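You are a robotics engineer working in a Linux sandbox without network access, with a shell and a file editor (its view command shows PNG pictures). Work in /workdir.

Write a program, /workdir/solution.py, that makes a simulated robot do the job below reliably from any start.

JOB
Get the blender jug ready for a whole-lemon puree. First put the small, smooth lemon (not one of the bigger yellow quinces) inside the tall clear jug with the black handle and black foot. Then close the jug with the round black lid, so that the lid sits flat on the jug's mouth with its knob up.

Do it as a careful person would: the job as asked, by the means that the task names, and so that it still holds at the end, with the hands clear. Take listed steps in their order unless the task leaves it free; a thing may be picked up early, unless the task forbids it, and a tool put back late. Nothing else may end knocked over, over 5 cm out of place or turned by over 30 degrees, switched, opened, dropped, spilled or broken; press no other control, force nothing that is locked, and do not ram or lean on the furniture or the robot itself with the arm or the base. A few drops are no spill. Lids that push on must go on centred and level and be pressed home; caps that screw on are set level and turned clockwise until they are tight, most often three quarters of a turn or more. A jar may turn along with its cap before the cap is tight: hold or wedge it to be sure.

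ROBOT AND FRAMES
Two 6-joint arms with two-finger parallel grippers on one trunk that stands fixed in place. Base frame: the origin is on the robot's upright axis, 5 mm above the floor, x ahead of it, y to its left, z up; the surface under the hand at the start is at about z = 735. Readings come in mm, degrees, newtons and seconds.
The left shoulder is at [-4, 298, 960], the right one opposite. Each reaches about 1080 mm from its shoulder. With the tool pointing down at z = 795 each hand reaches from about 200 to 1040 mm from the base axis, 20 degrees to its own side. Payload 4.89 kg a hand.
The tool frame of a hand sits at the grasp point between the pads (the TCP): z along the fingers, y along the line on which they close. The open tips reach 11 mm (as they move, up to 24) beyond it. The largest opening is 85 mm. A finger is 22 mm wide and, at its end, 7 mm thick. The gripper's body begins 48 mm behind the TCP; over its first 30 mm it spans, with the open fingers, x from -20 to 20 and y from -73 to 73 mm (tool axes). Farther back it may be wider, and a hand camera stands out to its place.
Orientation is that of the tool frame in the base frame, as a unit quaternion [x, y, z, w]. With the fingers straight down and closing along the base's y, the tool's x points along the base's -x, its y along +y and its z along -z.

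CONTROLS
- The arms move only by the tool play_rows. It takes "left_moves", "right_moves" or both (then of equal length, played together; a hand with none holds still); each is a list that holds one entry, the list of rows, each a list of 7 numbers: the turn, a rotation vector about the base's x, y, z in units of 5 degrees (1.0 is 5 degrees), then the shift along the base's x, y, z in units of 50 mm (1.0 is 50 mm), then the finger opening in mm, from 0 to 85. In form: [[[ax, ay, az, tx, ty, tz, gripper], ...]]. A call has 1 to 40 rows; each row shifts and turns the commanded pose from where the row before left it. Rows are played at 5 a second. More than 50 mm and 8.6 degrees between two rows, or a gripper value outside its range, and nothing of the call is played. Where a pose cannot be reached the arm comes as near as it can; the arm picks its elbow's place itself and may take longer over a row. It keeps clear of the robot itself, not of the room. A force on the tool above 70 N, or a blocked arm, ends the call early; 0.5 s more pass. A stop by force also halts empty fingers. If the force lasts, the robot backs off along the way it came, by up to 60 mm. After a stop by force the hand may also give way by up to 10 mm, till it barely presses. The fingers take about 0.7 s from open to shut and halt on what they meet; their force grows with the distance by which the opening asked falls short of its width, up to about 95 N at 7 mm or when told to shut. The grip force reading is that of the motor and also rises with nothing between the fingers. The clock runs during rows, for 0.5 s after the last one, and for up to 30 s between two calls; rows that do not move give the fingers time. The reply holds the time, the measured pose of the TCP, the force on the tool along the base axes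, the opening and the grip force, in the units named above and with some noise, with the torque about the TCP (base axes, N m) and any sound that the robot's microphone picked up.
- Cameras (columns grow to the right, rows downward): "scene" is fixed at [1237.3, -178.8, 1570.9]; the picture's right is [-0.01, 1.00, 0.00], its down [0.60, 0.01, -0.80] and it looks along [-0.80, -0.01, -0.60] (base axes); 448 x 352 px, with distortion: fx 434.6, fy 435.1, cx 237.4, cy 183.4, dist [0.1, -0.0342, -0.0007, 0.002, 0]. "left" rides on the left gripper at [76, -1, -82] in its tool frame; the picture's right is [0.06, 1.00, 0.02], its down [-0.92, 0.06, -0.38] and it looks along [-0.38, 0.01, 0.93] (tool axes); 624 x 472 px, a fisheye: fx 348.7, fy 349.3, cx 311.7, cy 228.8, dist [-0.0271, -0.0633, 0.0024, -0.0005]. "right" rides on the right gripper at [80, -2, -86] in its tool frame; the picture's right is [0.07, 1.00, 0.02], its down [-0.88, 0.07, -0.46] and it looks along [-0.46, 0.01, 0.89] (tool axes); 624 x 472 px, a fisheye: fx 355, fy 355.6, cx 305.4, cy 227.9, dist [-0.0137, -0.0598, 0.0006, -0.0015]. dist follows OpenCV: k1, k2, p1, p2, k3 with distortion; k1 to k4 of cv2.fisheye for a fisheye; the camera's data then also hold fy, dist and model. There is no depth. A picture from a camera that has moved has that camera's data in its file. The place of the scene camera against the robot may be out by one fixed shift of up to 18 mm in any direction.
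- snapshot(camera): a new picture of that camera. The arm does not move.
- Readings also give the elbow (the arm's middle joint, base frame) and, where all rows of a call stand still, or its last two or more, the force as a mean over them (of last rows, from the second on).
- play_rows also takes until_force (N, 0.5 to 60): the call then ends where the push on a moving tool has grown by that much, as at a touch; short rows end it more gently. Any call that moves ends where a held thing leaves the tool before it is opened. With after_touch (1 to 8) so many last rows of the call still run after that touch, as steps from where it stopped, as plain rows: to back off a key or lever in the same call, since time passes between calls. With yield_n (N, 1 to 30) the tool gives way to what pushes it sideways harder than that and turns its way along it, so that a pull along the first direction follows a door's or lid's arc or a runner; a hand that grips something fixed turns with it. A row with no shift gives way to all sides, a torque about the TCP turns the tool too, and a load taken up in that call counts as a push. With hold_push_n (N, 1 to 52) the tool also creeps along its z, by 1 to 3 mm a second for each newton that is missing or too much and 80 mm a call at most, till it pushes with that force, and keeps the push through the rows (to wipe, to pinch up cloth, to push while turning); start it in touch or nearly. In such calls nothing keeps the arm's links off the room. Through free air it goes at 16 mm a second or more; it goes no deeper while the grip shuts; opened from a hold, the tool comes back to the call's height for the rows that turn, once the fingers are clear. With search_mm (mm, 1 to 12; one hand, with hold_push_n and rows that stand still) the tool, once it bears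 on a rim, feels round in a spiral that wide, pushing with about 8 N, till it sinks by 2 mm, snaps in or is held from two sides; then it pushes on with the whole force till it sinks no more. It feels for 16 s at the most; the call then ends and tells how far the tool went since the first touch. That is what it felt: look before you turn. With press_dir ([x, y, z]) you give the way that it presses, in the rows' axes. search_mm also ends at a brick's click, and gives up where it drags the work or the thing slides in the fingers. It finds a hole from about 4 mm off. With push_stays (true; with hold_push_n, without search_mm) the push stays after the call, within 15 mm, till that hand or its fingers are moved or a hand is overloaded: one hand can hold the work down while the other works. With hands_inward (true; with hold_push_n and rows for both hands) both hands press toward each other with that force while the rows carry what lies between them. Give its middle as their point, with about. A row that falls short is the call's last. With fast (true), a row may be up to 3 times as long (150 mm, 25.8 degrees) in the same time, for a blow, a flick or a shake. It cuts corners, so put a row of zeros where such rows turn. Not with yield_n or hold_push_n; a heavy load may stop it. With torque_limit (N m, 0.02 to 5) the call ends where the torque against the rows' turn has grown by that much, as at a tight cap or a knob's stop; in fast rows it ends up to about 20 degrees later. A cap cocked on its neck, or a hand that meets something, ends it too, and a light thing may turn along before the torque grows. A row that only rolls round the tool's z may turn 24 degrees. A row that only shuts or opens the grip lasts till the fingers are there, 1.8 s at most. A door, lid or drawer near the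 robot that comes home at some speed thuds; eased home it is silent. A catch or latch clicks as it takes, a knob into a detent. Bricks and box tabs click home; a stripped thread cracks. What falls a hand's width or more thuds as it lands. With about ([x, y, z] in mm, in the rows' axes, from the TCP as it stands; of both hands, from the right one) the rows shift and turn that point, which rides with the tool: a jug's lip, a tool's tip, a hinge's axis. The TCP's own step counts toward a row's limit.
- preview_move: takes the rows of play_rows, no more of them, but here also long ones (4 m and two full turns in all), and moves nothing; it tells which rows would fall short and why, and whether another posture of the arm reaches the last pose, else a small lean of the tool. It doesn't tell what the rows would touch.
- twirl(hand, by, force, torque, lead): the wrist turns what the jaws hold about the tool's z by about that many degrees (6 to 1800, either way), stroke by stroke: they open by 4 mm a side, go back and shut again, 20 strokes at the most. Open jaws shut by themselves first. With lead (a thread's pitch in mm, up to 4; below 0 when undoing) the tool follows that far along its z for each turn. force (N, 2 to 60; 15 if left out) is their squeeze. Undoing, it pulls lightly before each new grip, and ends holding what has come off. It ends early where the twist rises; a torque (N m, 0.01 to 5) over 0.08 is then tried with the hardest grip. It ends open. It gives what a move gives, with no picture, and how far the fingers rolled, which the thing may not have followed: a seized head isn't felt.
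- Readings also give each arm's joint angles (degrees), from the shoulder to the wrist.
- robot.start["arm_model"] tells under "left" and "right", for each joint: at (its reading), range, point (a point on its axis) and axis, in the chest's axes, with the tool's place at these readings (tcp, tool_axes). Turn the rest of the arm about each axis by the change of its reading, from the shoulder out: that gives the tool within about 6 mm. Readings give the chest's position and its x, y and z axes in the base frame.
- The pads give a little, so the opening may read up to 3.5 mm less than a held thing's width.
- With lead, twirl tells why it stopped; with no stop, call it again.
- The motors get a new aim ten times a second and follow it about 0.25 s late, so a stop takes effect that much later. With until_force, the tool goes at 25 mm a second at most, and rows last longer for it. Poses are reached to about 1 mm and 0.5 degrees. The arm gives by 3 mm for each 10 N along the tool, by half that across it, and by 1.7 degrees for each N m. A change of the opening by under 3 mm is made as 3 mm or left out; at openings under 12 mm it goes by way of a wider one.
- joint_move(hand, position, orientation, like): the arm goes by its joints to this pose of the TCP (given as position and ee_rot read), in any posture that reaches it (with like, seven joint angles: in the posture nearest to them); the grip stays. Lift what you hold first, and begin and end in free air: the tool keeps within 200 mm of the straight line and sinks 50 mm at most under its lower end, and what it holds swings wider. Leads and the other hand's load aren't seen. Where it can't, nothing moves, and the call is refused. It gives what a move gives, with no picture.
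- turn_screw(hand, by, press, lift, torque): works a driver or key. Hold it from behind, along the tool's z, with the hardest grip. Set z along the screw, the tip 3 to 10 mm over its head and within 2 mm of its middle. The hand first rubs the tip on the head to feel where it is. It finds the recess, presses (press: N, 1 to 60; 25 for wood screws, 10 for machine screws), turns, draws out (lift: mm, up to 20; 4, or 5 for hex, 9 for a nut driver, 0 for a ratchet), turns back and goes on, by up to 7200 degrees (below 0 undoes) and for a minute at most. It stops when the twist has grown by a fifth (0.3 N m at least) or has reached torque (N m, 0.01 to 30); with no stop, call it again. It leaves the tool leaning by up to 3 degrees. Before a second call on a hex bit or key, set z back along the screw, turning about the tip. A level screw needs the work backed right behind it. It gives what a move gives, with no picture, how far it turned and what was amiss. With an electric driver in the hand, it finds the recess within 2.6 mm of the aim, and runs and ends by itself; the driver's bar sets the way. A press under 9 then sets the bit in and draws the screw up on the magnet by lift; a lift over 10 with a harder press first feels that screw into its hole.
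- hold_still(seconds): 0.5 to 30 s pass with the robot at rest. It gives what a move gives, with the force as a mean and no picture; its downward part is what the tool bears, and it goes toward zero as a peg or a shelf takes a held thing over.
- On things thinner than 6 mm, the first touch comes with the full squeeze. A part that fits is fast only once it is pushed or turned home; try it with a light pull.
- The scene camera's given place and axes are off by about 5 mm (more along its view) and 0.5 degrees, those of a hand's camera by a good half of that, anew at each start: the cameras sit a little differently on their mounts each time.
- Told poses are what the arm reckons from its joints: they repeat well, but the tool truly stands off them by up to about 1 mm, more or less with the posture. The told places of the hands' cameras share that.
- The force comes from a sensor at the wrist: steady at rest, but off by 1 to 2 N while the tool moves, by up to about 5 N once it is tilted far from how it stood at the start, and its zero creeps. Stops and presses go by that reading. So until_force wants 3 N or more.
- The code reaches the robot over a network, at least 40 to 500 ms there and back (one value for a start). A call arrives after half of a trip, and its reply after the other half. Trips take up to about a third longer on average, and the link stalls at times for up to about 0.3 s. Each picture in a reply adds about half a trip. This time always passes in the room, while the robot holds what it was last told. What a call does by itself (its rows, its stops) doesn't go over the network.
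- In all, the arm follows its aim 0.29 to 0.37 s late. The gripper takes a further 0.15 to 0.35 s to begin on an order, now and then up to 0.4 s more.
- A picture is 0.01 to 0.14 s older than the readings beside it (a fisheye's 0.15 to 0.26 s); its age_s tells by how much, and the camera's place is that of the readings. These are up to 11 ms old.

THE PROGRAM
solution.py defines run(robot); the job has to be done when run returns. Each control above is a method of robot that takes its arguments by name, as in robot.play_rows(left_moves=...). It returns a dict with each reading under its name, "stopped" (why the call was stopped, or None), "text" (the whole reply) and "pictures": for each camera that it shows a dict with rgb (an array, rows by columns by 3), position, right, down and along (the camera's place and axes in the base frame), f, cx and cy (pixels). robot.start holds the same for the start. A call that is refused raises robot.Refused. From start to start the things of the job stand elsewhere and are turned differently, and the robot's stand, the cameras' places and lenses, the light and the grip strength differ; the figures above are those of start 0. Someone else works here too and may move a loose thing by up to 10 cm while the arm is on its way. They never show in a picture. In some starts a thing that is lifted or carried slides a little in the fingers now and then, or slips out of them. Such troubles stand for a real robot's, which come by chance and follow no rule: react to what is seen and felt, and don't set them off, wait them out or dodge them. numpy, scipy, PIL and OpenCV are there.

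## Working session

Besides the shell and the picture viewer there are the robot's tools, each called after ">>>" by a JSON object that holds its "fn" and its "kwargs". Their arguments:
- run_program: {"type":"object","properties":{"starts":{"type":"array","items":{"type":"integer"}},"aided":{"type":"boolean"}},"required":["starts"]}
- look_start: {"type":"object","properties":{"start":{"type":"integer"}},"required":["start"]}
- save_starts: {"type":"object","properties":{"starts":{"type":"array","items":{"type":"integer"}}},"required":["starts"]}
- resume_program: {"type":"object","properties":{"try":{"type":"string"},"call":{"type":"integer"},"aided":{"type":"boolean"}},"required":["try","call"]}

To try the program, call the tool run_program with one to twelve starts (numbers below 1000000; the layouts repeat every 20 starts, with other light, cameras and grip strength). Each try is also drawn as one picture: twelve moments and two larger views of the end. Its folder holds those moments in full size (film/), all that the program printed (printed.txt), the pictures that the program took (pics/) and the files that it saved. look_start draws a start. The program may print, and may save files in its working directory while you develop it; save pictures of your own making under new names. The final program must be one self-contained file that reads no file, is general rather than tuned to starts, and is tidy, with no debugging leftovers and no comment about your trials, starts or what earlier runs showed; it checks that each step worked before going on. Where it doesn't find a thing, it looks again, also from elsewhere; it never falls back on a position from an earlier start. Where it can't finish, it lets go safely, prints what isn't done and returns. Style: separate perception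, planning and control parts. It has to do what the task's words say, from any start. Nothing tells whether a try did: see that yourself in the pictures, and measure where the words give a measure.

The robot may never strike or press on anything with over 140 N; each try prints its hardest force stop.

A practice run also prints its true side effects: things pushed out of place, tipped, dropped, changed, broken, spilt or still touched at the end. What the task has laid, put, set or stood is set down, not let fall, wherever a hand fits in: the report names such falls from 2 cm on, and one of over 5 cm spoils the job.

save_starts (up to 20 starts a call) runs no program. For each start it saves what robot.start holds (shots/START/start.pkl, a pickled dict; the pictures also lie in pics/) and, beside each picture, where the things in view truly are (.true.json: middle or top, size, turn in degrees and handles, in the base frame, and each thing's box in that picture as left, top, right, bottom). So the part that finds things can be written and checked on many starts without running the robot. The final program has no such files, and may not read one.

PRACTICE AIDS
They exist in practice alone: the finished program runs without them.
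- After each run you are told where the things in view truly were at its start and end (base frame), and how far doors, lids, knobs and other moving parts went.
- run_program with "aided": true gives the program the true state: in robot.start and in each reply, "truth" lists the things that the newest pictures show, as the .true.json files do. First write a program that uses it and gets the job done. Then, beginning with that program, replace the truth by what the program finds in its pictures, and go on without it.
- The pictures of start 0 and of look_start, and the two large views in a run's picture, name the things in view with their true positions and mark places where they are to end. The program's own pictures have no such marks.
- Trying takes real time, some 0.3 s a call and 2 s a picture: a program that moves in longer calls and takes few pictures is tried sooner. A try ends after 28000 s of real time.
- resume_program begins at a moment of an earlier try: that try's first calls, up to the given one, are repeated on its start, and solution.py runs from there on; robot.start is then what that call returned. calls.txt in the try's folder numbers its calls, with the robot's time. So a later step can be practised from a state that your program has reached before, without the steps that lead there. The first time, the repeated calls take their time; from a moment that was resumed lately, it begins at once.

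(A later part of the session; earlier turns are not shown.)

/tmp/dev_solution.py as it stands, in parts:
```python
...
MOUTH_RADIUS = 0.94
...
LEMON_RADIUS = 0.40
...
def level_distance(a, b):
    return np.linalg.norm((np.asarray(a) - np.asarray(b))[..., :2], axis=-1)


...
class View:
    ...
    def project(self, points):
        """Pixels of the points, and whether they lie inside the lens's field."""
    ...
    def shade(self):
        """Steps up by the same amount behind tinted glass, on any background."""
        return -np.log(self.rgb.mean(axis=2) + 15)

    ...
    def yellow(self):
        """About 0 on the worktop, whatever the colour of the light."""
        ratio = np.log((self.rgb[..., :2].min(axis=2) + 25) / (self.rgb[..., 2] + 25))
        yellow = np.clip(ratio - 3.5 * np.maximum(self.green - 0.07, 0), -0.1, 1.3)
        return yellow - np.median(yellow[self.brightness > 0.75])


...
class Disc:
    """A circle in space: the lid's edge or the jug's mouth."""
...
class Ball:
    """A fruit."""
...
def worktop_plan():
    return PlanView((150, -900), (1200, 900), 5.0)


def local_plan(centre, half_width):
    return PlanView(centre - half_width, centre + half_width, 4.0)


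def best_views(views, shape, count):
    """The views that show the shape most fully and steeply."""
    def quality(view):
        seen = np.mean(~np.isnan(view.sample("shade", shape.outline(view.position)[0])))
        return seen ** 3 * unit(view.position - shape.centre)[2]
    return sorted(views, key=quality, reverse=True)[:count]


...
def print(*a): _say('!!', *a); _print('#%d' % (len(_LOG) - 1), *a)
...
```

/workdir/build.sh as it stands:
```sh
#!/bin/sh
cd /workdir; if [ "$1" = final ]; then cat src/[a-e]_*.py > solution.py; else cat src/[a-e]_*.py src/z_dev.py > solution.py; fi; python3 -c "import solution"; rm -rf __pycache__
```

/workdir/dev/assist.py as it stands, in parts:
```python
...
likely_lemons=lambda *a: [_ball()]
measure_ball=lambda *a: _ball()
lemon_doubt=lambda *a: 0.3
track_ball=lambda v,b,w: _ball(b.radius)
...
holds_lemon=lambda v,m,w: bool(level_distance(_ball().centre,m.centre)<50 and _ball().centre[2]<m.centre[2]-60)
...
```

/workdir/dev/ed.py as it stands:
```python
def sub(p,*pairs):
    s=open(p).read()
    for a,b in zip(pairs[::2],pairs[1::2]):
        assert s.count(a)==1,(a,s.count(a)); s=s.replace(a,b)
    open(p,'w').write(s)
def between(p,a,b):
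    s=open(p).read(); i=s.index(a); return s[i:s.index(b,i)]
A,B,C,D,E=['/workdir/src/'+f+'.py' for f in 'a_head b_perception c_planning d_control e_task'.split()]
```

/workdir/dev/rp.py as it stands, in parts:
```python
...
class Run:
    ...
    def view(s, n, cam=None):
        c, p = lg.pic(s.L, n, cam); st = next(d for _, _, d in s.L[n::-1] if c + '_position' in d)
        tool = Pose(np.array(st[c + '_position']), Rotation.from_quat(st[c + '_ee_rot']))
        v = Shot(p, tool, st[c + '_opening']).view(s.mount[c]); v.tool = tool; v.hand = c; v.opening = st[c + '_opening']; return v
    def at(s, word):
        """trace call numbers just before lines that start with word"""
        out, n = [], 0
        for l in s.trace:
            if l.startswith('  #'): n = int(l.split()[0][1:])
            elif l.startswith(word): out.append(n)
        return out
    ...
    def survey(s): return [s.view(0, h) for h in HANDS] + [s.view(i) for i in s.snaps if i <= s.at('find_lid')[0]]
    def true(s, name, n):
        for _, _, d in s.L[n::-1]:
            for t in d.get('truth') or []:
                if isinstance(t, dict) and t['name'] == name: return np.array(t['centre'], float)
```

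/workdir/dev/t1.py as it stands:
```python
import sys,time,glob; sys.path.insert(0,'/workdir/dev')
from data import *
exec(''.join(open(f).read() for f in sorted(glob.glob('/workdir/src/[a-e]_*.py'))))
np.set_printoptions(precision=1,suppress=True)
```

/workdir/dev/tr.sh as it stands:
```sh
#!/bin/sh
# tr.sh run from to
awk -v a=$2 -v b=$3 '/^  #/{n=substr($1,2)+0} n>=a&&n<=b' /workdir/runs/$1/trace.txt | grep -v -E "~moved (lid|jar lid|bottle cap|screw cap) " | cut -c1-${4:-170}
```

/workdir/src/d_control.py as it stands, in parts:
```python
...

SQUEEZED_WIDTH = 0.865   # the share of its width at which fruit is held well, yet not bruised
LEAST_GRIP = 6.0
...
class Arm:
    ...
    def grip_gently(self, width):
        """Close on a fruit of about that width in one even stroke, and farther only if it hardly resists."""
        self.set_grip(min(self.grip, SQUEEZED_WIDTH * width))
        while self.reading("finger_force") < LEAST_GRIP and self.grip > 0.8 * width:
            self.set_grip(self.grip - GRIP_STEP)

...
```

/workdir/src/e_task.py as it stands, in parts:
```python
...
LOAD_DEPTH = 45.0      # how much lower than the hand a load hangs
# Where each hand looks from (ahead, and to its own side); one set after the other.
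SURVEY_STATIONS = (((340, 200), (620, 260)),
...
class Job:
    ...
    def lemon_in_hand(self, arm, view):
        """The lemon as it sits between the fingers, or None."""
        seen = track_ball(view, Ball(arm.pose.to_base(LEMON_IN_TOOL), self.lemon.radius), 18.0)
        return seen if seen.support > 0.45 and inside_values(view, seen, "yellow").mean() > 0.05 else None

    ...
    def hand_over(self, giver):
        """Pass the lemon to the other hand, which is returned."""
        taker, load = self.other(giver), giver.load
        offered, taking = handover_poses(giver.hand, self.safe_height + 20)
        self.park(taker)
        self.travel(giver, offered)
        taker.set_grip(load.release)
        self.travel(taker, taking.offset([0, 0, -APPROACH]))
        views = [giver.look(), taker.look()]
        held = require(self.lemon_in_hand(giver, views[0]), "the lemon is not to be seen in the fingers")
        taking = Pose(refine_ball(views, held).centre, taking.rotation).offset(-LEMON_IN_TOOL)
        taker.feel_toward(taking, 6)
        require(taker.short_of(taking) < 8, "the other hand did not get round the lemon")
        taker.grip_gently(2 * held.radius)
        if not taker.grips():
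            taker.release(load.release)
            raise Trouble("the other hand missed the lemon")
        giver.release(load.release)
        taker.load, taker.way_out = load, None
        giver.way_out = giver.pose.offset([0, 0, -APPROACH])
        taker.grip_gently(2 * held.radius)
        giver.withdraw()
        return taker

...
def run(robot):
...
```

>>> {"fn": "run_program", "kwargs": {"starts": [213,2,1053,1001,1068,1008,1005,1021,1056,1069], "aided": true}}

```text
start 213: the program ran to its end; ended at 253 s after 128 calls; force stops 0; side effects: none; picture: runs/041_start213/film.png
truly, at the start (base frame, mm): lemon middle [796.0, -267.0, 760.0], turned -85.0 degrees; blender jug middle [466.0, 159.0, 827.0], turned -145.0 degrees; blender lid middle [452.0, 343.0, 750.0], turned -9.0 degrees; jar lid middle [648.0, 276.0, 851.0], turned -86.0 degrees; screw cap middle [703.0, 155.0, 867.0], turned 167.0 degrees; measuring jug middle [730.0, 368.0, 805.0], turned 171.0 degrees; jam jar middle [648.0, 276.0, 792.0], turned -86.0 degrees
truly, at the end (base frame, mm): lemon middle [503.0, 160.0, 786.0], turned 138.0 degrees; blender jug middle [466.0, 159.0, 827.0], turned -145.0 degrees; blender lid middle [485.0, 171.0, 929.0], turned -18.0 degrees; wooden spoon middle [572.0, -622.0, 888.0], turned 33.0 degrees; mortar middle [417.0, 550.0, 778.0], turned -77.0 degrees; open primrose flower middle [513.0, -329.0, 813.0], turned -85.0 degrees; mixing beaker middle [509.0, -325.0, 812.0], turned -147.0 degrees; peppermint sprig middle [502.0, -323.0, 801.0], turned -85.0 degrees; wide cooking pot middle [596.0, -596.0, 838.0], turned -85.0 degrees; jar lid middle [378.0, 673.0, 778.0], turned -69.0 degrees; salve jar middle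 [378.0, 673.0, 756.0], turned -69.0 degrees; jar lid middle [648.0, 276.0, 851.0], turned -86.0 degrees; left heat knob middle [497.0, -679.0, 759.0], turned to 0.0 degrees (shut 0.0, open 130.0)
truly, parts that move: left heat knob turns from 0 (shut) to 130 (open) degrees: 0 at the start, 0 to 0 on the way, 0 at the end; lid safety pin slides from 0 (shut) to 5 (open) mm: -0 at the start, -0 to -0 on the way, -0 at the end; spray button slides from 0 (shut) to 5 (open) mm: -0 at the start, -0 to -0 on the way, -0 at the end; dial turns from 0 (shut) to 355 (open) degrees: 0 at the start, 0 to 0 on the way, 0 at the end
#30 Trouble: the right hand has lost what it held.
#128 Done: the lemon is in the jug and the lid sits flat on its mouth.
cpu 22

start 2: the program ran to its end; ended at 401 s after 200 calls; force stops 0; side effects: none; picture: runs/041_start2/film.png
truly, at the start (base frame, mm): lemon middle [723.0, -491.0, 785.0], turned -94.0 degrees; blender jug middle [528.0, 10.0, 862.0], turned 173.0 degrees; blender lid middle [411.0, 326.0, 774.0], turned -61.0 degrees
truly, at the end (base frame, mm): lemon middle [578.0, -7.0, 814.0], turned 31.0 degrees; blender jug middle [529.0, 10.0, 862.0], turned 173.0 degrees; blender lid middle [555.0, 8.0, 979.0], turned -88.0 degrees; open primrose flower middle [390.0, -511.0, 845.0], turned -94.0 degrees; mixing beaker middle [386.0, -506.0, 844.0], turned -156.0 degrees; peppermint sprig middle [378.0, -503.0, 832.0], turned -94.0 degrees; red rose middle [385.0, -362.0, 831.0], turned -94.0 degrees; evening primrose flower middle [435.0, -363.0, 826.0], turned -92.0 degrees; pink rose middle [406.0, -326.0, 828.0], turned -94.0 degrees; mortar middle [433.0, 514.0, 799.0], turned -102.0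 degrees; white yarrow sprig middle [401.0, -429.0, 802.0], turned -91.0 degrees; mallow flower middle [466.0, -348.0, 813.0], turned -94.0 degrees; bunch of leaves middle [386.0, -506.0, 783.0], turned -94.0 degrees; pink yarrow sprig middle [382.0, -410.0, 792.0], turned -94.0 degrees; marigold sprig middle [428.0, -427.0, 798.0], turned -92.0 degrees; rosebud sprig middle [448.0, -428.0, 801.0], turned -91.0 degrees
truly, parts that move: body lotion pump bottle pump slides from 0 (shut) to 13 (open) mm: -0 at the start, -0 to -0 on the way, -0 at the end; lid safety pin slides from 0 (shut) to 5 (open) mm: -0 at the start, -0 to -0 on the way, -0 at the end
#70 Trouble: the left hand has lost what it held.
#111 Trouble: the left hand has lost what it held.
#143 Trouble: the left hand has lost what it held.
#200 Done: the lemon is in the jug and the lid sits flat on its mouth.
cpu 35

start 1053: the program ran to its end; ended at 214 s after 119 calls; force stops 0; side effects: none; picture: runs/041_start1053/film.png
truly, at the start (base frame, mm): lemon middle [796.0, -267.0, 760.0], turned -85.0 degrees; blender jug middle [466.0, 159.0, 827.0], turned -145.0 degrees; blender lid middle [452.0, 343.0, 750.0], turned -9.0 degrees; jar lid middle [648.0, 276.0, 851.0], turned -86.0 degrees; screw cap middle [703.0, 155.0, 867.0], turned 167.0 degrees; pink rose middle [503.0, -168.0, 799.0], turned -85.0 degrees; red rose middle [489.0, -202.0, 802.0], turned -85.0 degrees
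truly, at the end (base frame, mm): lemon middle [469.0, 160.0, 787.0], turned -16.0 degrees; blender jug middle [466.0, 159.0, 827.0], turned -145.0 degrees; blender lid middle [486.0, 172.0, 929.0], turned 20.0 degrees; wooden spoon middle [572.0, -622.0, 888.0], turned 33.0 degrees; mortar middle [417.0, 550.0, 778.0], turned -77.0 degrees; open primrose flower middle [513.0, -329.0, 813.0], turned -85.0 degrees; mixing beaker middle [509.0, -325.0, 812.0], turned -147.0 degrees; peppermint sprig middle [502.0, -323.0, 801.0], turned -85.0 degrees; wide cooking pot middle [596.0, -596.0, 838.0], turned -85.0 degrees; jar lid middle [378.0, 673.0, 778.0], turned -69.0 degrees; salve jar middle [378.0, 673.0, 756.0], turned -69.0 degrees; lid middle [483.0, 742.0, 806.0], turned -56.0 degrees; jar lid middle [648.0, 276.0, 851.0], turned -86.0 degrees; left heat knob middle [497.0, -679.0, 759.0], turned to 0.0 degrees (shut 0.0, open 130.0); pestle middle [599.0, 539.0, 751.0], turned -91.0 degrees
truly, parts that move: lid safety pin slides from 0 (shut) to 5 (open) mm: -0 at the start, -0 to -0 on the way, -0 at the end; left heat knob turns from 0 (shut) to 130 (open) degrees: 0 at the start, 0 to 0 on the way, 0 at the end; spray button slides from 0 (shut) to 5 (open) mm: -0 at the start, -0 to -0 on the way, -0 at the end; dial turns from 0 (shut) to 355 (open) degrees: 0 at the start, 0 to 0 on the way, 0 at the end
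#62 Trouble: the lid has moved.
#119 Done: the lemon is in the jug and the lid sits flat on its mouth.
cpu 22

start 1001: the program ran to its end; ended at 227 s after 99 calls; force stops 0; side effects: lemon broken; picture: runs/041_start1001/film.png
truly, at the start (base frame, mm): lemon middle [983.0, -331.0, 759.0], turned -93.0 degrees; blender jug middle [904.0, 205.0, 834.0], turned 178.0 degrees; blender lid middle [668.0, 297.0, 748.0], turned 174.0 degrees; soap dispenser pump middle [704.0, 492.0, 882.0], slid to -0.0 (shut 0.0, open 13.0); jar lid middle [672.0, 41.0, 845.0], turned -157.0 degrees; red rose middle [651.0, -208.0, 803.0], turned -93.0 degrees
truly, at the end (base frame, mm): lemon middle [914.0, 222.0, 786.0], turned 36.0 degrees; blender jug middle [904.0, 205.0, 834.0], turned 178.0 degrees; blender lid middle [929.0, 204.0, 949.0], turned 171.0 degrees; soap dispenser pump middle [704.0, 492.0, 882.0], slid to -0.0 (shut 0.0, open 13.0)
truly, parts that move: soap dispenser pump slides from 0 (shut) to 13 (open) mm: -0 at the start, -0 to -0 on the way, -0 at the end; lid safety pin slides from 0 (shut) to 5 (open) mm: -0 at the start, -0 to 3.9 on the way, 3.9 at the end; spray button slides from 0 (shut) to 5 (open) mm: -0 at the start, -0 to -0 on the way, -0 at the end
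#99 Done: the lemon is in the jug and the lid sits flat on its mouth.
cpu 17

start 1068: the program ran to its end; ended at 223 s after 120 calls; force stops 0; side effects: none; picture: runs/041_start1068/film.png
truly, at the start (base frame, mm): lemon middle [795.0, -258.0, 739.0], turned -86.0 degrees; blender jug middle [566.0, 184.0, 808.0], turned -16.0 degrees; blender lid middle [516.0, 371.0, 730.0], turned 138.0 degrees
truly, at the end (base frame, mm): lemon middle [524.0, 204.0, 764.0], turned 6.0 degrees; blender jug middle [566.0, 184.0, 808.0], turned -16.0 degrees; blender lid middle [544.0, 190.0, 911.0], turned 109.0 degrees; wooden spoon middle [558.0, -613.0, 866.0], turned 32.0 degrees; mortar middle [454.0, 554.0, 754.0], turned -99.0 degrees; open primrose flower middle [505.0, -314.0, 793.0], turned -86.0 degrees; wide cooking pot middle [583.0, -587.0, 818.0], turned -86.0 degrees; mixing beaker middle [501.0, -310.0, 792.0], turned -148.0 degrees; peppermint sprig middle [494.0, -308.0, 781.0], turned -86.0 degrees; jar lid middle [407.0, 698.0, 756.0], turned -103.0 degrees; left heat knob middle [481.0, -670.0, 739.0], turned to 0.0 degrees (shut 0.0, open 130.0); salve jar middle [407.0, 698.0, 735.0], turned -103.0 degrees
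truly, parts that move: left heat knob turns from 0 (shut) to 130 (open) degrees: 0 at the start, 0 to 0 on the way, 0 at the end; spray button slides from 0 (shut) to 5 (open) mm: -0 at the start, -0 to -0 on the way, -0 at the end; lid safety pin slides from 0 (shut) to 5 (open) mm: -0 at the start, -0 to -0 on the way, -0 at the end
#62 Trouble: the lid has moved.
#120 Done: the lemon is in the jug and the lid sits flat on its mouth.
cpu 22

start 1008: the program ran to its end; ended at 249 s after 118 calls; force stops 0; side effects: none; picture: runs/041_start1008/film.png
truly, at the start (base frame, mm): lemon middle [795.0, -258.0, 739.0], turned -86.0 degrees; blender jug middle [566.0, 184.0, 808.0], turned -16.0 degrees; blender lid middle [516.0, 370.0, 730.0], turned 138.0 degrees; pink rose middle [498.0, -150.0, 779.0], turned -86.0 degrees; red rose middle [484.0, -184.0, 781.0], turned -86.0 degrees; evening primrose flower middle [527.0, -179.0, 776.0], turned -85.0 degrees
truly, at the end (base frame, mm): lemon middle [525.0, 179.0, 766.0], turned 8.0 degrees; blender jug middle [566.0, 184.0, 808.0], turned -16.0 degrees; blender lid middle [543.0, 190.0, 911.0], turned 111.0 degrees; wooden spoon middle [558.0, -613.0, 866.0], turned 32.0 degrees; mortar middle [453.0, 556.0, 754.0], turned -98.0 degrees; open primrose flower middle [505.0, -314.0, 793.0], turned -86.0 degrees; wide cooking pot middle [583.0, -587.0, 818.0], turned -86.0 degrees; mixing beaker middle [501.0, -310.0, 792.0], turned -148.0 degrees; peppermint sprig middle [493.0, -308.0, 781.0], turned -86.0 degrees; jar lid middle [407.0, 698.0, 756.0], turned -103.0 degrees; left heat knob middle [481.0, -670.0, 739.0], turned to 0.0 degrees (shut 0.0, open 130.0); salve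 jar middle [407.0, 698.0, 735.0], turned -103.0 degrees
truly, parts that move: left heat knob turns from 0 (shut) to 130 (open) degrees: 0 at the start, 0 to 0 on the way, 0 at the end; spray button slides from 0 (shut) to 5 (open) mm: -0 at the start, -0 to -0 on the way, -0 at the end; lid safety pin slides from 0 (shut) to 5 (open) mm: -0 at the start, -0 to -0 on the way, -0 at the end
#61 Trouble: the lid has moved.
#118 Done: the lemon is in the jug and the lid sits flat on its mouth.
cpu 22

start 1005: the program ran to its end; ended at 187 s after 88 calls; force stops 0; side effects: none; picture: runs/041_start1005/film.png
truly, at the start (base frame, mm): lemon middle [781.0, -448.0, 767.0], turned -91.0 degrees; blender jug middle [541.0, 14.0, 844.0], turned -91.0 degrees; blender lid middle [467.0, 221.0, 756.0], turned 57.0 degrees
truly, at the end (base frame, mm): lemon middle [521.0, 30.0, 795.0], turned -9.0 degrees; blender jug middle [541.0, 14.0, 844.0], turned -91.0 degrees; blender lid middle [541.0, 40.0, 960.0], turned 46.0 degrees; open primrose flower middle [451.0, -482.0, 827.0], turned -91.0 degrees; peppermint sprig middle [439.0, -474.0, 813.0], turned -91.0 degrees; mixing beaker middle [447.0, -478.0, 826.0], turned -154.0 degrees; red rose middle [440.0, -335.0, 812.0], turned -91.0 degrees; mortar middle [459.0, 524.0, 780.0], turned -59.0 degrees; evening primrose flower middle [490.0, -333.0, 807.0], turned -89.0 degrees; pink rose middle [460.0, -298.0, 810.0], turned -91.0 degrees; white yarrow sprig middle [459.0, -400.0, 783.0], turned -89.0 degrees; pink yarrow sprig middle [440.0, -383.0, 774.0], turned -91.0 degrees; marigold sprig middle [485.0, -398.0, 780.0], turned -90.0 degrees; rosebud sprig middle [505.0,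 -397.0, 782.0], turned -88.0 degrees; rosemary sprig middle [509.0, -393.0, 774.0], turned -90.0 degrees; lemon balm sprig middle [521.0, -366.0, 782.0], turned -90.0 degrees
truly, parts that move: spray button slides from 0 (shut) to 5 (open) mm: -0 at the start, -0 to -0 on the way, -0 at the end; lid safety pin slides from 0 (shut) to 5 (open) mm: -0 at the start, -0 to -0 on the way, -0 at the end
#88 Done: the lemon is in the jug and the lid sits flat on its mouth.
cpu 18

start 1021: the program ran to its end; ended at 368 s after 171 calls; force stops 0; side effects: none; picture: runs/041_start1021/film.png
truly, at the start (base frame, mm): lemon middle [983.0, -331.0, 759.0], turned -93.0 degrees; blender jug middle [904.0, 205.0, 834.0], turned 178.0 degrees; blender lid middle [668.0, 297.0, 748.0], turned 174.0 degrees; soap dispenser pump middle [704.0, 492.0, 882.0], slid to -0.0 (shut 0.0, open 13.0)
truly, at the end (base frame, mm): lemon middle [911.0, 189.0, 788.0], turned 131.0 degrees; blender jug middle [904.0, 205.0, 834.0], turned 178.0 degrees; blender lid middle [930.0, 202.0, 949.0], turned 179.0 degrees; soap dispenser pump middle [704.0, 492.0, 882.0], slid to -0.0 (shut 0.0, open 13.0)
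truly, parts that move: soap dispenser pump slides from 0 (shut) to 13 (open) mm: -0 at the start, -0 to -0 on the way, -0 at the end; lid safety pin slides from 0 (shut) to 5 (open) mm: -0 at the start, -0 to 3.9 on the way, 3.9 at the end; spray button slides from 0 (shut) to 5 (open) mm: -0 at the start, -0 to -0 on the way, -0 at the end
#81 Trouble: the left hand has lost what it held.
#121 Trouble: the left hand has lost what it held.
#171 Done: the lemon is in the jug and the lid sits flat on its mouth.
cpu 29

start 1056: the program ran to its end; ended at 319 s after 153 calls; force stops 0; side effects: none; picture: runs/041_start1056/film.png
truly, at the start (base frame, mm): lemon middle [782.0, -417.0, 852.0], turned -91.0 degrees; blender jug middle [546.0, 28.0, 927.0], turned -91.0 degrees; blender lid middle [514.0, 248.0, 842.0], turned 134.0 degrees; pink rose middle [470.0, -274.0, 896.0], turned -91.0 degrees; red rose middle [452.0, -310.0, 899.0], turned -91.0 degrees; evening primrose flower middle [500.0, -308.0, 891.0], turned -88.0 degrees; short yarrow sprig middle [465.0, -298.0, 858.0], turned -91.0 degrees; mint sprig middle [536.0, -302.0, 862.0], turned -92.0 degrees; pink yarrow sprig middle [452.0, -356.0, 859.0], turned -91.0 degrees; bottle cap middle [458.0, -201.0, 831.0], turned -91.0 degrees; thyme sprig middle [553.0, -334.0, 859.0], turned -90.0 degrees; white yarrow sprig middle [471.0, -373.0, 869.0], turned -88.0 degrees; lemon balm sprig middle [530.0, -339.0, 867.0], turned -90.0 degrees; patterned bowl middle [498.0, -333.0, 849.0], turned -91.0 degrees; marigold sprig middle [496.0, -370.0, 866.0], turned -89.0 degrees; rosebud sprig middle [515.0, -370.0, 868.0], turned -88.0 degrees
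truly, at the end (base frame, mm): lemon middle [572.0, 56.0, 881.0], turned 47.0 degrees; blender jug middle [546.0, 28.0, 927.0], turned -91.0 degrees; blender lid middle [546.0, 54.0, 1039.0], turned 122.0 degrees; open primrose flower middle [463.0, -452.0, 911.0], turned -91.0 degrees; peppermint sprig middle [452.0, -445.0, 898.0], turned -91.0 degrees; mixing beaker middle [459.0, -448.0, 910.0], turned -153.0 degrees; red rose middle [452.0, -310.0, 899.0], turned -91.0 degrees; mortar middle [514.0, 472.0, 871.0], turned -47.0 degrees; wooden spoon middle [495.0, -781.0, 996.0], turned 28.0 degrees; lid middle [583.0, 596.0, 904.0], turned -79.0 degrees; jar lid middle [417.0, 668.0, 873.0], turned -60.0 degrees; evening primrose flower middle [500.0, -308.0, 891.0], turned -88.0 degrees; pink rose middle [470.0, -274.0, 896.0], turned -91.0 degrees; white yarrow sprig middle [471.0, -373.0, 869.0], turned -88.0 degrees; pink yarrow sprig middle [452.0, -356.0, 859.0], turned -91.0 degrees; marigold sprig middle [496.0, -370.0, 866.0], turned -89.0 degrees
truly, parts that move: lid safety pin slides from 0 (shut) to 5 (open) mm: -0 at the start, -0 to -0 on the way, -0 at the end; spray button slides from 0 (shut) to 6 (open) mm: -0 at the start, -0 to -0 on the way, -0 at the end
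#50 Trouble: the jug is not in sight.
#84 Trouble: the jug is not in sight.
#153 Done: the lemon is in the jug and the lid sits flat on its mouth.
cpu 44

start 1069: the program ran to its end; ended at 182 s after 88 calls; force stops 0; side effects: none; picture: runs/041_start1069/film.png
truly, at the start (base frame, mm): lemon middle [755.0, -425.0, 828.0], turned -90.0 degrees; blender jug middle [478.0, 61.0, 903.0], turned 24.0 degrees; blender lid middle [482.0, 315.0, 817.0], turned 12.0 degrees; pink rose middle [440.0, -288.0, 872.0], turned -90.0 degrees; evening primrose flower middle [470.0, -322.0, 867.0], turned -88.0 degrees; red rose middle [422.0, -325.0, 874.0], turned -90.0 degrees; mallow flower middle [499.0, -306.0, 856.0], turned -91.0 degrees; mint sprig middle [506.0, -315.0, 838.0], turned -91.0 degrees; short yarrow sprig middle [435.0, -313.0, 834.0], turned -90.0 degrees; thyme sprig middle [525.0, -348.0, 833.0], turned -89.0 degrees; clover sprig middle [439.0, -330.0, 828.0], turned -90.0 degrees; lemon balm sprig middle [501.0, -352.0, 843.0], turned -89.0 degrees; pink yarrow sprig middle [423.0, -371.0, 835.0], turned -90.0 degrees; white yarrow sprig middle [442.0, -387.0, 844.0], turned -87.0 degrees; rosemary sprig middle [489.0, -380.0, 835.0], turned -89.0 degrees; rosebud sprig middle [487.0, -383.0, 843.0], turned -88.0 degrees
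truly, at the end (base frame, mm): lemon middle [430.0, 53.0, 855.0], turned 13.0 degrees; blender jug middle [478.0, 61.0, 903.0], turned 24.0 degrees; blender lid middle [455.0, 51.0, 1015.0], turned -21.0 degrees; open primrose flower middle [437.0, -467.0, 886.0], turned -90.0 degrees; mixing beaker middle [432.0, -463.0, 885.0], turned -152.0 degrees; peppermint sprig middle [425.0, -459.0, 873.0], turned -90.0 degrees; mortar middle [451.0, 527.0, 846.0], turned -143.0 degrees; red rose middle [422.0, -325.0, 874.0], turned -90.0 degrees; screw cap middle [682.0, 461.0, 948.0], turned -135.0 degrees; evening primrose flower middle [470.0, -322.0, 867.0], turned -88.0 degrees; pink rose middle [440.0, -288.0, 872.0], turned -90.0 degrees; wooden spoon middle [475.0, -795.0, 970.0], turned 29.0 degrees; white yarrow sprig middle [442.0, -387.0, 844.0], turned -87.0 degrees; jar lid middle [398.0, 653.0, 848.0], turned -62.0 degrees; pink yarrow sprig middle [423.0, -371.0, 835.0], turned -90.0 degrees; marigold sprig middle [467.0, -384.0, 841.0], turned -88.0 degrees
truly, parts that move: spray button slides from 0 (shut) to 5 (open) mm: -0 at the start, -0 to -0 on the way, -0 at the end
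#88 Done: the lemon is in the jug and the lid sits flat on its mouth.
cpu 17
```

```bash
cd /workdir && ./build.sh final; for n in 213 2 1053 1001 1068 1008 1005 1021 1056 1069; do echo "== $n"; grep -E ' o (4[0-9]|5[0-9]) ' runs/041_start$n/trace.txt | awk '{for(i=1;i<=NF;i++) if($i=="o") {printf "%s%s %s>%s/%s%s; ", $1,$2,$(i+1),$(i+2),$(i+3), (NF>i+5?"!":"")}}' | cut -c1-420; echo; done; grep -n -E 'is_mouth|measure_disc|track_mouth|!!' runs/041_start1056/trace.txt | head -40 | cut -c1-130
```

```text
== 213
#27r 47>50.8/13.6; #29r 47>47.5/0.1!; #30r 44>44.8/0.0; #31r 44>44.8/0.1; #66r 47>50.8/12.1; #68r 47>50.8/12.9; #70r 47>50.8/13.0; #71r 47>50.4/12.4; #73r 47>50.4/12.9; #77r 47>50.4/13.0; #79r 47>50.4/12.1; #106l 48>48.4/0.0; 

== 2
#26r 55>59.3/19.9; #28r 55>59.3/19.2; #30r 55>59.3/19.8; #31r 55>58.5/17.1; #33r 55>58.5/17.9; #37r 55>58.5/17.1; #39r 55>58.5/18.0; #66l 56>56.2/0.1; #107l 56>55.1/0.1; #139l 56>56.2/0.1; #179l 56>55.9/0.1; 

== 1053
#27r 47>50.8/14.4; #29r 47>50.8/14.0; #31r 47>50.8/13.4; #32r 47>50.8/13.5; #34r 47>50.8/13.8; #38r 47>50.8/14.0; #40r 47>50.8/13.8; #99l 48>48.4/0.1; 

== 1001
#26r 53>55.7/15.7; #28r 53>55.7/15.9; #30r 53>55.7/15.7; #31r 53>55.7/15.6; #37l 53>56.8/22.5; #39l 53>56.3/16.9; #42l 53>56.3/16.9; #44l 53>56.3/16.9; #48l 53>56.3/17.0; #50l 53>56.3/16.5; #77l 54>54.4/0.0; 

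== 1068
#27r 48>51.1/17.8; #29r 48>51.1/17.7; #31r 48>51.1/17.7; #32r 48>50.8/15.2; #34r 48>50.8/15.4; #38r 48>50.8/15.3; #40r 48>50.8/15.8; #99l 49>49.2/0.3; 

== 1008
#26r 48>51.1/16.4; #28r 48>51.1/16.0; #30r 48>51.1/16.3; #31r 48>51.1/16.1; #33r 48>51.1/17.0; #37r 48>51.1/16.4; #39r 48>51.1/16.2; #98l 49>49.1/0.0; 

== 1005
#26r 54>58.0/23.1; #28r 54>58.0/22.8; #30r 54>58.0/23.6; #31r 54>57.5/21.2; #33r 54>57.5/20.6; #37r 54>57.5/21.1; #39r 54>57.5/21.4; #66l 55>55.2/0.2; 

== 1021
#26r 53>57.6/15.8; #28r 53>57.6/15.3; #30r 53>57.1/18.2; #31r 53>57.1/17.9; #37l 53>61.2/34.4; #39l 53>60.0/30.1; #42l 53>59.7/28.8; #44l 53>59.7/29.9; #48l 53>59.7/29.4; #50l 53>59.7/29.5; #77l 54>54.7/0.0; #118l 54>54.4/0.2; #150l 54>54.4/0.1; 

== 1056
#26r 52>57.6/15.8; #28r 52>57.6/15.5; #30r 52>57.6/15.8; #31r 52>56.9/14.9; #33r 52>56.9/14.6; #35r 52>56.9/14.5; #37r 52>56.9/14.7; #39r 52>56.9/14.7; #41r 52>56.9/14.9; #43r 52>56.9/15.2; #45r 52>56.4/14.5; #47r 52>56.4/14.9; #49r 52>56.4/14.6; #51r 52>56.4/14.8; #65r 52>56.4/15.3; #67r 52>56.4/15.2; #69r 52>56.4/15.1; #71r 52>56.4/15.0; #73r 52>56.4/15.2; #75r 52>56.4/15.1; #77r 52>56.4/14.8; #79r 52>56.4/15.2; #8

== 1069
#26r 52>56.6/14.4; #28r 52>56.6/14.2; #30r 52>56.6/14.8; #31r 52>56.6/14.1; #33r 52>56.6/14.0; #37r 52>56.6/13.8; #39r 52>56.6/14.5; #66l 54>53.2/0.1; 

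18:track_mouth <[ 546.3   53.1 1032. ] r71.4 s0.92 t0.0 err jug [-0.2 -0.6 -0. ]>
19:measure_disc <[ 546.3   52.9 1030.9] r71.4 s0.91 t0.0 err jug [-0.2 -0.9 -1.1]>
20:is_mouth True
45:track_mouth <[ 546.1   54.7 1030.9] r71.4 s0.77 t0.0 err jug [-0.4  0.9 -1.1]>
46:measure_disc <[ 546.    54.6 1031.2] r71.4 s0.67 t0.0 err jug [-0.4  0.8 -0.8]>
47:is_mouth False
52:track_mouth <[ 545.9   54.4 1032. ] r71.4 s0.78 t0.0 err jug [-0.5  0.7 -0. ]>
53:measure_disc <[ 545.9   54.4 1031.9] r71.2 s0.72 t0.0 err jug [-0.6  0.7 -0.1]>
54:is_mouth False
59:track_mouth <[ 671.2  294.6 1032. ] r71.4 s0.37 t0.0>
64:track_mouth <[ 701.6  314.3 1032. ] r71.4 s0.47 t0.0>
69:track_mouth <[ 713.   376.8 1032. ] r71.4 s0.32 t0.0>
70:!! Trouble: the jug is not in sight.
85:track_mouth <[ 546.3   52.8 1030.9] r71.4 s0.93 t0.0 err jug [-0.2 -0.9 -1.1]>
86:measure_disc <[ 546.2   52.9 1031.3] r71.2 s0.90 t0.0 err jug [-0.2 -0.8 -0.7]>
87:is_mouth True
94:track_mouth <[ 546.    54.7 1031.3] r71.2 s0.72 t0.0 err jug [-0.4  0.9 -0.7]>
95:measure_disc <[ 545.9   54.8 1030.6] r71.6 s0.61 t0.0 err jug [-0.6  1.  -1.4]>
96:is_mouth False
101:track_mouth <[ 546.1   54.1 1032. ] r71.4 s0.73 t0.0 err jug [-0.4  0.4 -0. ]>
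102:measure_disc <[ 546.    54.1 1031.9] r71.3 s0.64 t0.0 err jug [-0.5  0.4 -0.1]>
103:is_mouth False
108:track_mouth <[ 240.3 -232.1 1032. ] r71.4 s0.46 t0.0>
113:track_mouth <[ 185.  -254.1 1032. ] r71.4 s0.36 t0.0>
118:track_mouth <[  88.2 -322.4 1032. ] r71.4 s0.46 t0.0>
119:!! Trouble: the jug is not in sight.
130:track_mouth <[ 546.5   53.1 1031.3] r71.2 s0.94 t0.0 err jug [ 0.1 -0.7 -0.7]>
131:measure_disc <[ 546.5   52.7 1029.9] r71.7 s0.90 t0.0 err jug [ 0.1 -1.  -2.1]>
132:is_mouth True
139:track_mouth <[ 546.1   54.6 1029.9] r71.7 s0.69 t0.0 err jug [-0.4  0.8 -2.1]>
140:measure_disc <[ 546.    54.3 1031.2] r71.4 s0.62 t0.0 err jug [-0.4  0.5 -0.8]>
141:is_mouth True
160:track_mouth <[ 546.5   54.6 1031.2] r71.4 s0.69 t0.0 err jug [ 0.1 -0.2 -0.8]>
161:measure_disc <[ 546.5   54.6 1031. ] r71.4 s0.62 t0.0 err jug [ 0.1 -0.1 -1. ]>
162:is_mouth True
169:measure_disc <[514.2 246.8 839.5] r75.8 s1.00 t0.0 err lid [ 0.2 -1.2 -2.5]>
177:track_mouth <[ 546.8   53.  1031. ] r71.4 s0.93 t0.0 err jug [ 0.3 -1.7 -1. ]>
178:measure_disc <[ 546.8   53.1 1031.5] r71.2 s0.91 t0.0 err jug [ 0.3 -1.6 -0.5]>
179:is_mouth True
216:measure_disc <[ 546.3   52.6 1038.8] r75.4 s0.97 t0.0 err lid [ 0.3 -1.4 -0.2]>
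```

```bash
cd /workdir && printf 'def run(robot):\n    robot.hold_still(seconds=0.5)\n' > solution.py; dev/tr.sh 041_start1001 24 54 | cut -c1-110 | grep -v snap
```

```text
  #24 r [ 981.  -329.3  765.3] F [2.0, -1.7, 1.4] o 75 75.2 0.1 {'until_force': 6}  
  #26 r [ 981.  -329.   766.5] F [1.9, -1.7, 2.2] o 53 55.7 15.7   
  #28 r [ 971.4 -316.3  790.8] F [2.2, -1.8, -0.1] o 53 55.7 15.9   
leaves_came_along False
  #30 r [ 950.4 -285.9  849.8] F [2.0, -1.8, 0.1] o 53 55.7 15.7   
  #31 r [ 640.6   -4.3 1164.9] F [-2.5, -0.9, -5.4] o 53 55.7 15.6   
  #32 l [ 380.   479.3 1171.6] F [0.3, -0.3, -0.1] o 75 75.2 0.1   
  #33 l [ 639.1   95.7 1204.7] F [-5.2, 0.9, -3.1] o 75 75.2 0.0   
  #36 l [ 641.6    8.1 1165.3] F [-4.5, 1.0, -2.3] o 75 75.2 0.0 {'until_force': 6}  
  #37 l [ 642.     9.1 1165.2] F [-4.4, 4.5, -2.5] o 53 56.8 22.5   
  #38 r [ 640.7   -4.4 1164.9] F [-3.0, -0.3, -3.4] o 75 75.2 0.0   
  #39 l [ 641.7    7.5 1164.7] F [-4.9, 0.8, -2.6] o 53 56.3 16.9   
  #40 r [ 640.3  -94.8 1205.6] F [-2.9, -0.1, -4.3] o 75 75.2 0.0   
  #41 r [ 379.9 -479.8 1171.6] F [0.4, 0.6, -0.5] o 75 75.2 0.1   
find_jug_feet [[[930.  210.  750.6], 0.18], [[ 810.  -415.   750.6], 0.14], [[ 640.  -900.   750.6], 0.09]]
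  #42 l [ 916.2  172.7 1097.4] F [-0.1, -0.5, -0.7] o 53 56.3 16.9   
  #44 l [ 932.5  239.8 1097.4] F [-0.7, -1.3, -0.3] o 53 56.3 16.9   
track_mouth <[928.9 204.7 941.4] r72.6 s0.94 t0.0 err jug [-1.3  0.6 -0.6]>
measure_disc <[929.7 204.2 940.1] r73.0 s0.88 t0.0 err jug [-0.5  0.2 -1.9]>
is_mouth True
  #46 r [ 833.6 -127.6 1141.4] F [-1.0, 0.3, -1.3] o 75 75.2 0.0   
  #48 l [ 929.8  204.8 1000.4] F [0.1, -0.7, -0.6] o 53 56.3 17.0   
looks_unchanged True
entry_depth 25.33
  #50 l [929.9 204.8 913.4] F [-0.2, -1.1, 0.1] o 53 56.3 16.5 {'until_force': 4}  
looks_unchanged True
     ~moved lemon [ -16.   17. -120.] 88
  #52 l [929.1 204.9 914. ] F [0.0, -0.8, -0.7] o 66 66.4 0.0   thud
  #54 l [ 929.8  204.9 1000.3] F [-0.2, -0.6, -1.0] o 66 66.4 0.0   
find_jug_feet [[[930.  210.  750.6], 0.18], [[ 810.  -415.   750.6], 0.14], [[ 640.  -900.   750.6], 0.09]]
```

>>> {"fn": "resume_program", "kwargs": {"try": "041_start1001", "call": 36}}

```text
start 1001: the program ran to its end; ended at 87 s after 1 calls; force stops 0; side effects: lemon is still touched; picture: runs/042_start1001/film.png
truly, at the start (base frame, mm): lemon middle [983.0, -331.0, 759.0], turned -93.0 degrees; blender jug middle [904.0, 205.0, 834.0], turned 178.0 degrees; blender lid middle [668.0, 297.0, 748.0], turned 174.0 degrees; soap dispenser pump middle [704.0, 492.0, 882.0], slid to -0.0 (shut 0.0, open 13.0); jar lid middle [672.0, 41.0, 845.0], turned -157.0 degrees; red rose middle [651.0, -208.0, 803.0], turned -93.0 degrees
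truly, at the end (base frame, mm): lemon middle [641.0, 4.0, 1162.0], turned 172.0 degrees; blender jug middle [904.0, 205.0, 834.0], turned 178.0 degrees; blender lid middle [668.0, 297.0, 748.0], turned 174.0 degrees; jar lid middle [672.0, 41.0, 845.0], turned -157.0 degrees; jam jar middle [672.0, 41.0, 787.0], turned -157.0 degrees; pink rose middle [672.0, -172.0, 801.0], turned -93.0 degrees; red rose middle [651.0, -208.0, 803.0], turned -93.0 degrees; evening primrose flower middle [700.0, -208.0, 798.0], turned -91.0 degrees; bottle cap middle [662.0, -98.0, 736.0], turned -93.0 degrees; short yarrow sprig middle [665.0, -197.0, 764.0], turned -93.0 degrees
truly, parts that move: soap dispenser pump slides from 0 (shut) to 13 (open) mm: -0 at the start, -0 to -0 on the way, -0 at the end; spray button slides from 0 (shut) to 5 (open) mm: -0 at the start, -0 to -0 on the way, -0 at the end
```

>>> {"fn": "resume_program", "kwargs": {"try": "041_start1001", "call": 39}}

```text
start 1001: the program ran to its end; ended at 95 s after 1 calls; force stops 0; side effects: lemon broken; lemon is still touched; picture: runs/043_start1001/film.png
truly, at the start (base frame, mm): lemon middle [983.0, -331.0, 759.0], turned -93.0 degrees; blender jug middle [904.0, 205.0, 834.0], turned 178.0 degrees; blender lid middle [668.0, 297.0, 748.0], turned 174.0 degrees; soap dispenser pump middle [704.0, 492.0, 882.0], slid to -0.0 (shut 0.0, open 13.0); jar lid middle [672.0, 41.0, 845.0], turned -157.0 degrees; red rose middle [651.0, -208.0, 803.0], turned -93.0 degrees
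truly, at the end (base frame, mm): lemon middle [640.0, 1.0, 1162.0], turned 172.0 degrees; blender jug middle [904.0, 205.0, 834.0], turned 178.0 degrees; blender lid middle [668.0, 297.0, 748.0], turned 174.0 degrees; jar lid middle [672.0, 41.0, 845.0], turned -157.0 degrees; lid safety pin middle [855.0, 207.0, 937.0], slid to -0.0 (shut 0.0, open 5.0); jam jar middle [672.0, 41.0, 787.0], turned -157.0 degrees; pink rose middle [672.0, -172.0, 801.0], turned -93.0 degrees; red rose middle [651.0, -208.0, 803.0], turned -93.0 degrees; evening primrose flower middle [700.0, -208.0, 798.0], turned -91.0 degrees; bottle cap middle [662.0, -98.0, 736.0], turned -93.0 degrees; short yarrow sprig middle [665.0, -197.0, 764.0], turned -93.0 degrees
truly, parts that move: soap dispenser pump slides from 0 (shut) to 13 (open) mm: -0 at the start, -0 to -0 on the way, -0 at the end; lid safety pin slides from 0 (shut) to 5 (open) mm: -0 at the start, -0 to -0 on the way, -0 at the end
```

```bash
cd /workdir; cd dev && python3 - <<'EOF'
from ed import *
sub(D,'SQUEEZED_WIDTH = 0.865  ','SQUEEZED_WIDTH = 0.88   ')
sub(E,'''        taker.grip_gently(2 * held.radius)
        if not''','''        width = BULGE * 2 * held.radius
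        taker.grip_gently(width)
        if not''','''        taker.grip_gently(2 * held.radius)
''','''        taker.grip_gently(width)
''','# Where each hand looks from','BULGE = 1.06           # how much wider a held lemon is across the grip\n# Where each hand looks from')
EOF
cat > u2.py <<'EOF'
from rp import *
from multiprocessing import Pool
cv2.setNumThreads(1)
RUNS=sorted(x.split('/')[-2] for x in glob.glob('/workdir/runs/*/log.pkl') if x.split('/')[-2][:3] in ('015','016','017','019','023','041') or int(x.split('/')[-2][:3])>43)
def stages(r):
    """call numbers of the pictures of each stage"""
    S={}
    p=r.at('plan_lemon_grasp')
    if not p: return S
    S['close']=[j for j in r.snaps if j<=p[0]][-3:]
    nxt=[j for j in r.snaps if j>p[-1]]
    S['approach'],S['between'],S['gripped']=nxt[:3]
    e=r.at('entry_depth')
    if e:
        m=[n for n in r.at('is_mouth') if n<e[-1]]
        S['carry']=[j for j in r.snaps if j<=m[-1]][-2:]
        S['empty']=[j for j in r.snaps if j<=m[0]][-2:]
        S['released']=[j for j in r.snaps if j>e[-1]][1]
        S['full']=[[j for j in r.snaps if j<=n][-2:] for n in r.at('is_mouth') if n>e[-1]][:2]
    return S
def inhand(v,rad):
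    class A: pose=v.tool; opening=v.opening
    class J: lemon=Ball(0,rad)
    return Job.lemon_in_hand(J,A,v)
def test(run):
    r=Run(run); S=stages(r)
    if not S: return run+' -'
    z0=r.z0-3; R=LEMON_RADIUS*(r.T['jr']+1.3)/MOUTH_RADIUS; T=r.T['lemon']; rad=r.T['r']-0.7; out=[run[1:3]+'_%-4d'%r.n]
    V=r.survey(); F=likely_lemons(V,z0,R,worktop_plan()); k=[i for i,b in enumerate(F) if level_distance(b.centre,T)<25]
    out.append('rank %s'%(k[0] if k else '--'))
    V=[r.view(j) for j in S['close']]; T=r.true('lemon',S['close'][-1]); F=likely_lemons(V,z0,R,local_plan(T,170.))
    if F:
        m=measure_ball(V,F[0]); out.append('close e%.1f r%+.1f s%.2f d%.2f'%(np.linalg.norm(m.centre-T),m.radius-rad,m.support,lemon_doubt(V,m,z0,R)))
    else: out.append('close ------')
    T=r.true('lemon',S['approach']); b=track_ball(r.view(S['approach']),Ball(T+[1,-1,1],rad),20.); out.append('appr e%.1f s%.2f'%(np.linalg.norm(b.centre-T),b.support))
    for j in [S['between']]+S.get('carry',[]):
        b=inhand(r.view(j),rad); out.append('%.0f/%.2f'%(np.linalg.norm(b.centre-r.true('lemon',j)),b.support) if b else 'MISS')
    if 'full' in S:
        if inhand(r.view(S['released']),rad): out.append('GHOST')
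        M=Disc(r.T['jug'],r.T['jr']+1.3)
        out.append(''.join('YN'[not holds_lemon([r.view(j) for j in js],M,z0)] for js in [S['empty']]+S['full']))
    return ' '.join(out)
if __name__=='__main__':
    runs=[x for x in RUNS if any(x.startswith(a) for a in sys.argv[1:])] if sys.argv[1:] else RUNS
    with Pool() as p: print('\n'.join(p.map(test,runs,1)))
EOF
nproc; time OMP_NUM_THREADS=1 python3 u2.py; cd .. && ./build.sh final
```

```text
2
15_23   rank 0 close e2.6 r-0.4 s0.82 d0.25 appr e1.1 s0.86 6/0.79 6/0.97 6/1.00 NYY
15_24   rank 0 close e3.1 r+0.7 s0.74 d0.43 appr e0.8 s0.89 1/0.91 5/0.75 2/1.00 NYY
15_25   rank 0 close e3.1 r+0.2 s0.78 d0.16 appr e1.2 s0.82 5/0.89 8/0.86 9/0.89 NYY
15_28   rank -- close e4.4 r+0.7 s0.73 d0.13 appr e1.4 s0.88 5/0.94 5/1.00 6/1.00 NYY
15_34   rank 1 close e2.7 r-0.2 s0.84 d0.16 appr e0.7 s0.85 1/0.86 2/0.97 3/1.00 NYY
15_38   rank 0 close e1.9 r-0.2 s0.81 d0.23 appr e1.1 s0.82 5/0.94 7/0.84 8/0.89 NYY
15_39   rank 0 close e0.9 r-0.0 s0.81 d0.22 appr e1.4 s0.85 3/1.00
16_21   rank 0 close e3.7 r+0.9 s0.66 d0.29 appr e2.1 s0.83 2/0.90 3/1.00 3/1.00 NYY
16_25   rank 0 close e3.4 r+0.0 s0.77 d0.19 appr e1.6 s0.82 3/0.90 5/0.92 5/0.95 NYY
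16_38   rank 0 close e1.8 r-0.2 s0.79 d0.23 appr e0.9 s0.83 1/0.98 2/1.00 1/1.00 NYY
16_39   rank 0 close e0.7 r-0.0 s0.81 d0.21 appr e1.7 s0.89 1/0.98 1/1.00 1/1.00 NYY
17_26   rank 0 close e1.9 r-0.1 s0.80 d0.23 appr e1.6 s0.90 2/0.96 1/0.93 2/0.90 NYY
17_27   rank 0 close e2.5 r-0.2 s0.79 d0.16 appr e0.8 s0.94 2/0.98 3/0.97 3/0.97 NYY
17_29   rank 0 close e1.7 r-0.4 s0.81 d0.39 appr e1.3 s0.71 2/0.91 3/0.93 4/0.95 NYY
17_30   rank 0 close e2.0 r-0.1 s0.83 d0.19 appr e1.0 s0.86 1/0.90 2/0.94 1/0.95 NYY
17_31   rank 0 close e8.1 r-0.4 s0.81 d0.22 appr e3.9 s0.81 7/0.86 9/0.92 8/0.92 NYY
17_32   rank 0 close e3.7 r-0.0 s0.81 d0.23 appr e0.9 s0.96 0/0.92 2/1.00 1/0.95 NYY
17_33   rank 0 close e4.2 r+0.5 s0.83 d0.27 appr e0.6 s0.69 2/0.98 4/1.00 4/1.00 NYY
17_35   rank 0 close e1.5 r-0.1 s0.76 d0.15 appr e0.9 s0.92 1/0.94 2/0.95 2/0.90 NYY
17_36   rank 0 close e1.6 r-0.2 s0.81 d0.25 appr e0.5 s0.83 2/0.92 3/0.98 2/1.00 NYY
17_37   rank 1 close e2.4 r+0.3 s0.82 d0.37 appr e1.3 s0.96 1/1.00 1/1.00 1/0.97 NYY
19_101  rank 0 close e2.8 r+0.5 s0.64 d0.33 appr e0.9 s0.93 1/0.92 3/1.00 4/1.00 NYY
19_121  rank 0 close e2.4 r-0.4 s0.77 d0.48 appr e1.0 s0.89 2/0.92 4/0.95 3/1.00 NYY
19_61   rank 0 close e7.5 r+1.0 s0.69 d0.54 appr e0.9 s0.82 3/0.81 2/1.00 1/1.00 NYY
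19_81   rank 0 close e2.5 r+0.2 s0.66 d0.18 appr e0.9 s0.81 2/0.68 4/0.94 4/0.97 NYY
23_202  rank 0 close e2.5 r-0.3 s0.82 d0.17 appr e1.0 s0.97 1/0.94 2/0.95 2/0.95 NYY
23_204  rank 0 close e1.6 r-0.3 s0.81 d0.27 appr e0.7 s0.83 1/0.96 1/1.00 2/0.98 NYY
23_30   rank 0 close e2.3 r-0.1 s0.84 d0.23 appr e0.9 s0.79 1/0.88 3/0.95 3/0.95 NYY
23_33   rank 0 close e4.5 r+0.5 s0.81 d0.21 appr e0.9 s0.69 0/0.96 2/1.00 2/1.00 NYY
41_1001 rank -- close e4.0 r+0.4 s0.66 d0.18 appr e1.3 s0.79 1/0.94 1/0.92 1/0.95 NYY
41_1005 rank 0 close e2.0 r+0.6 s0.77 d0.23 appr e0.7 s0.92 1/0.88 2/1.00 1/1.00 NYY
41_1008 rank -- close e3.3 r+1.5 s0.63 d0.53 appr e0.9 s0.85 1/1.00 2/0.97 2/0.92 NYY
41_1021 rank -- close e81.0 r+4.5 s0.69 d1.45 appr e0.8 s0.88 1/0.87 3/0.84 2/0.97 NYY
41_1053 rank 1 close e2.9 r+1.4 s0.72 d0.43 appr e0.6 s0.89 0/0.86 1/0.94 2/0.97 NYY
41_1056 rank 0 close e1.4 r+0.0 s0.81 d0.12 appr e1.0 s0.96 1/0.91 12/1.00 13/1.00 NYY
41_1068 rank 0 close e3.7 r+0.9 s0.71 d0.49 appr e1.2 s0.79 2/0.88 2/1.00 2/0.91 NYY
41_1069 rank 0 close e4.3 r+0.2 s0.75 d0.11 appr e1.5 s0.94 1/0.94 2/0.95 2/0.95 NYY
41_2    rank 0 close e4.2 r+0.4 s0.85 d0.07 appr e0.6 s0.78 2/0.98 3/0.97 8/0.92 NYY
41_213  rank -- close e72.0 r+4.5 s0.76 d1.61 appr e1.7 s0.86 1/0.92 5/0.97 4/1.00 NYY
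real	1m24.227s
user	2m39.893s
sys	0m0.967s
```

```bash
cd /workdir/dev && cat > u3.py <<'EOF'
from u2 import *
rows=[]
for run in '041_start213 041_start1021 041_start1008 041_start1001 015_start28 041_start2'.split():
    r=Run(run); S=stages(r); T=r.T['lemon']; t=[]
    for v in (best_views(r.survey(),Ball(T,36.),1)[0], r.view(S['close'][0])):
        c=v.project(T)[0]; c=(float(c[0]),float(c[1])); 
        for im in (np.clip(v.rgb,0,255)[...,::-1], np.clip(128+v.yellow[...,None]*[350]*3,0,255) if 0 else np.repeat(np.clip(128+v.yellow*350,0,255)[...,None],3,2), np.repeat(np.clip(128-(v.shade-np.median(v.shade[v.brightness>.75]))*700,0,255)[...,None],3,2)):
            t.append(cv2.resize(cv2.getRectSubPix(im.astype(np.uint8),(130,100),c),None,fx=1.7,fy=1.7))
    rows.append(np.hstack(t))
cv2.imwrite('/tmp/u.png',np.vstack(rows))
EOF
python3 u3.py
```

```text
(no output)
```

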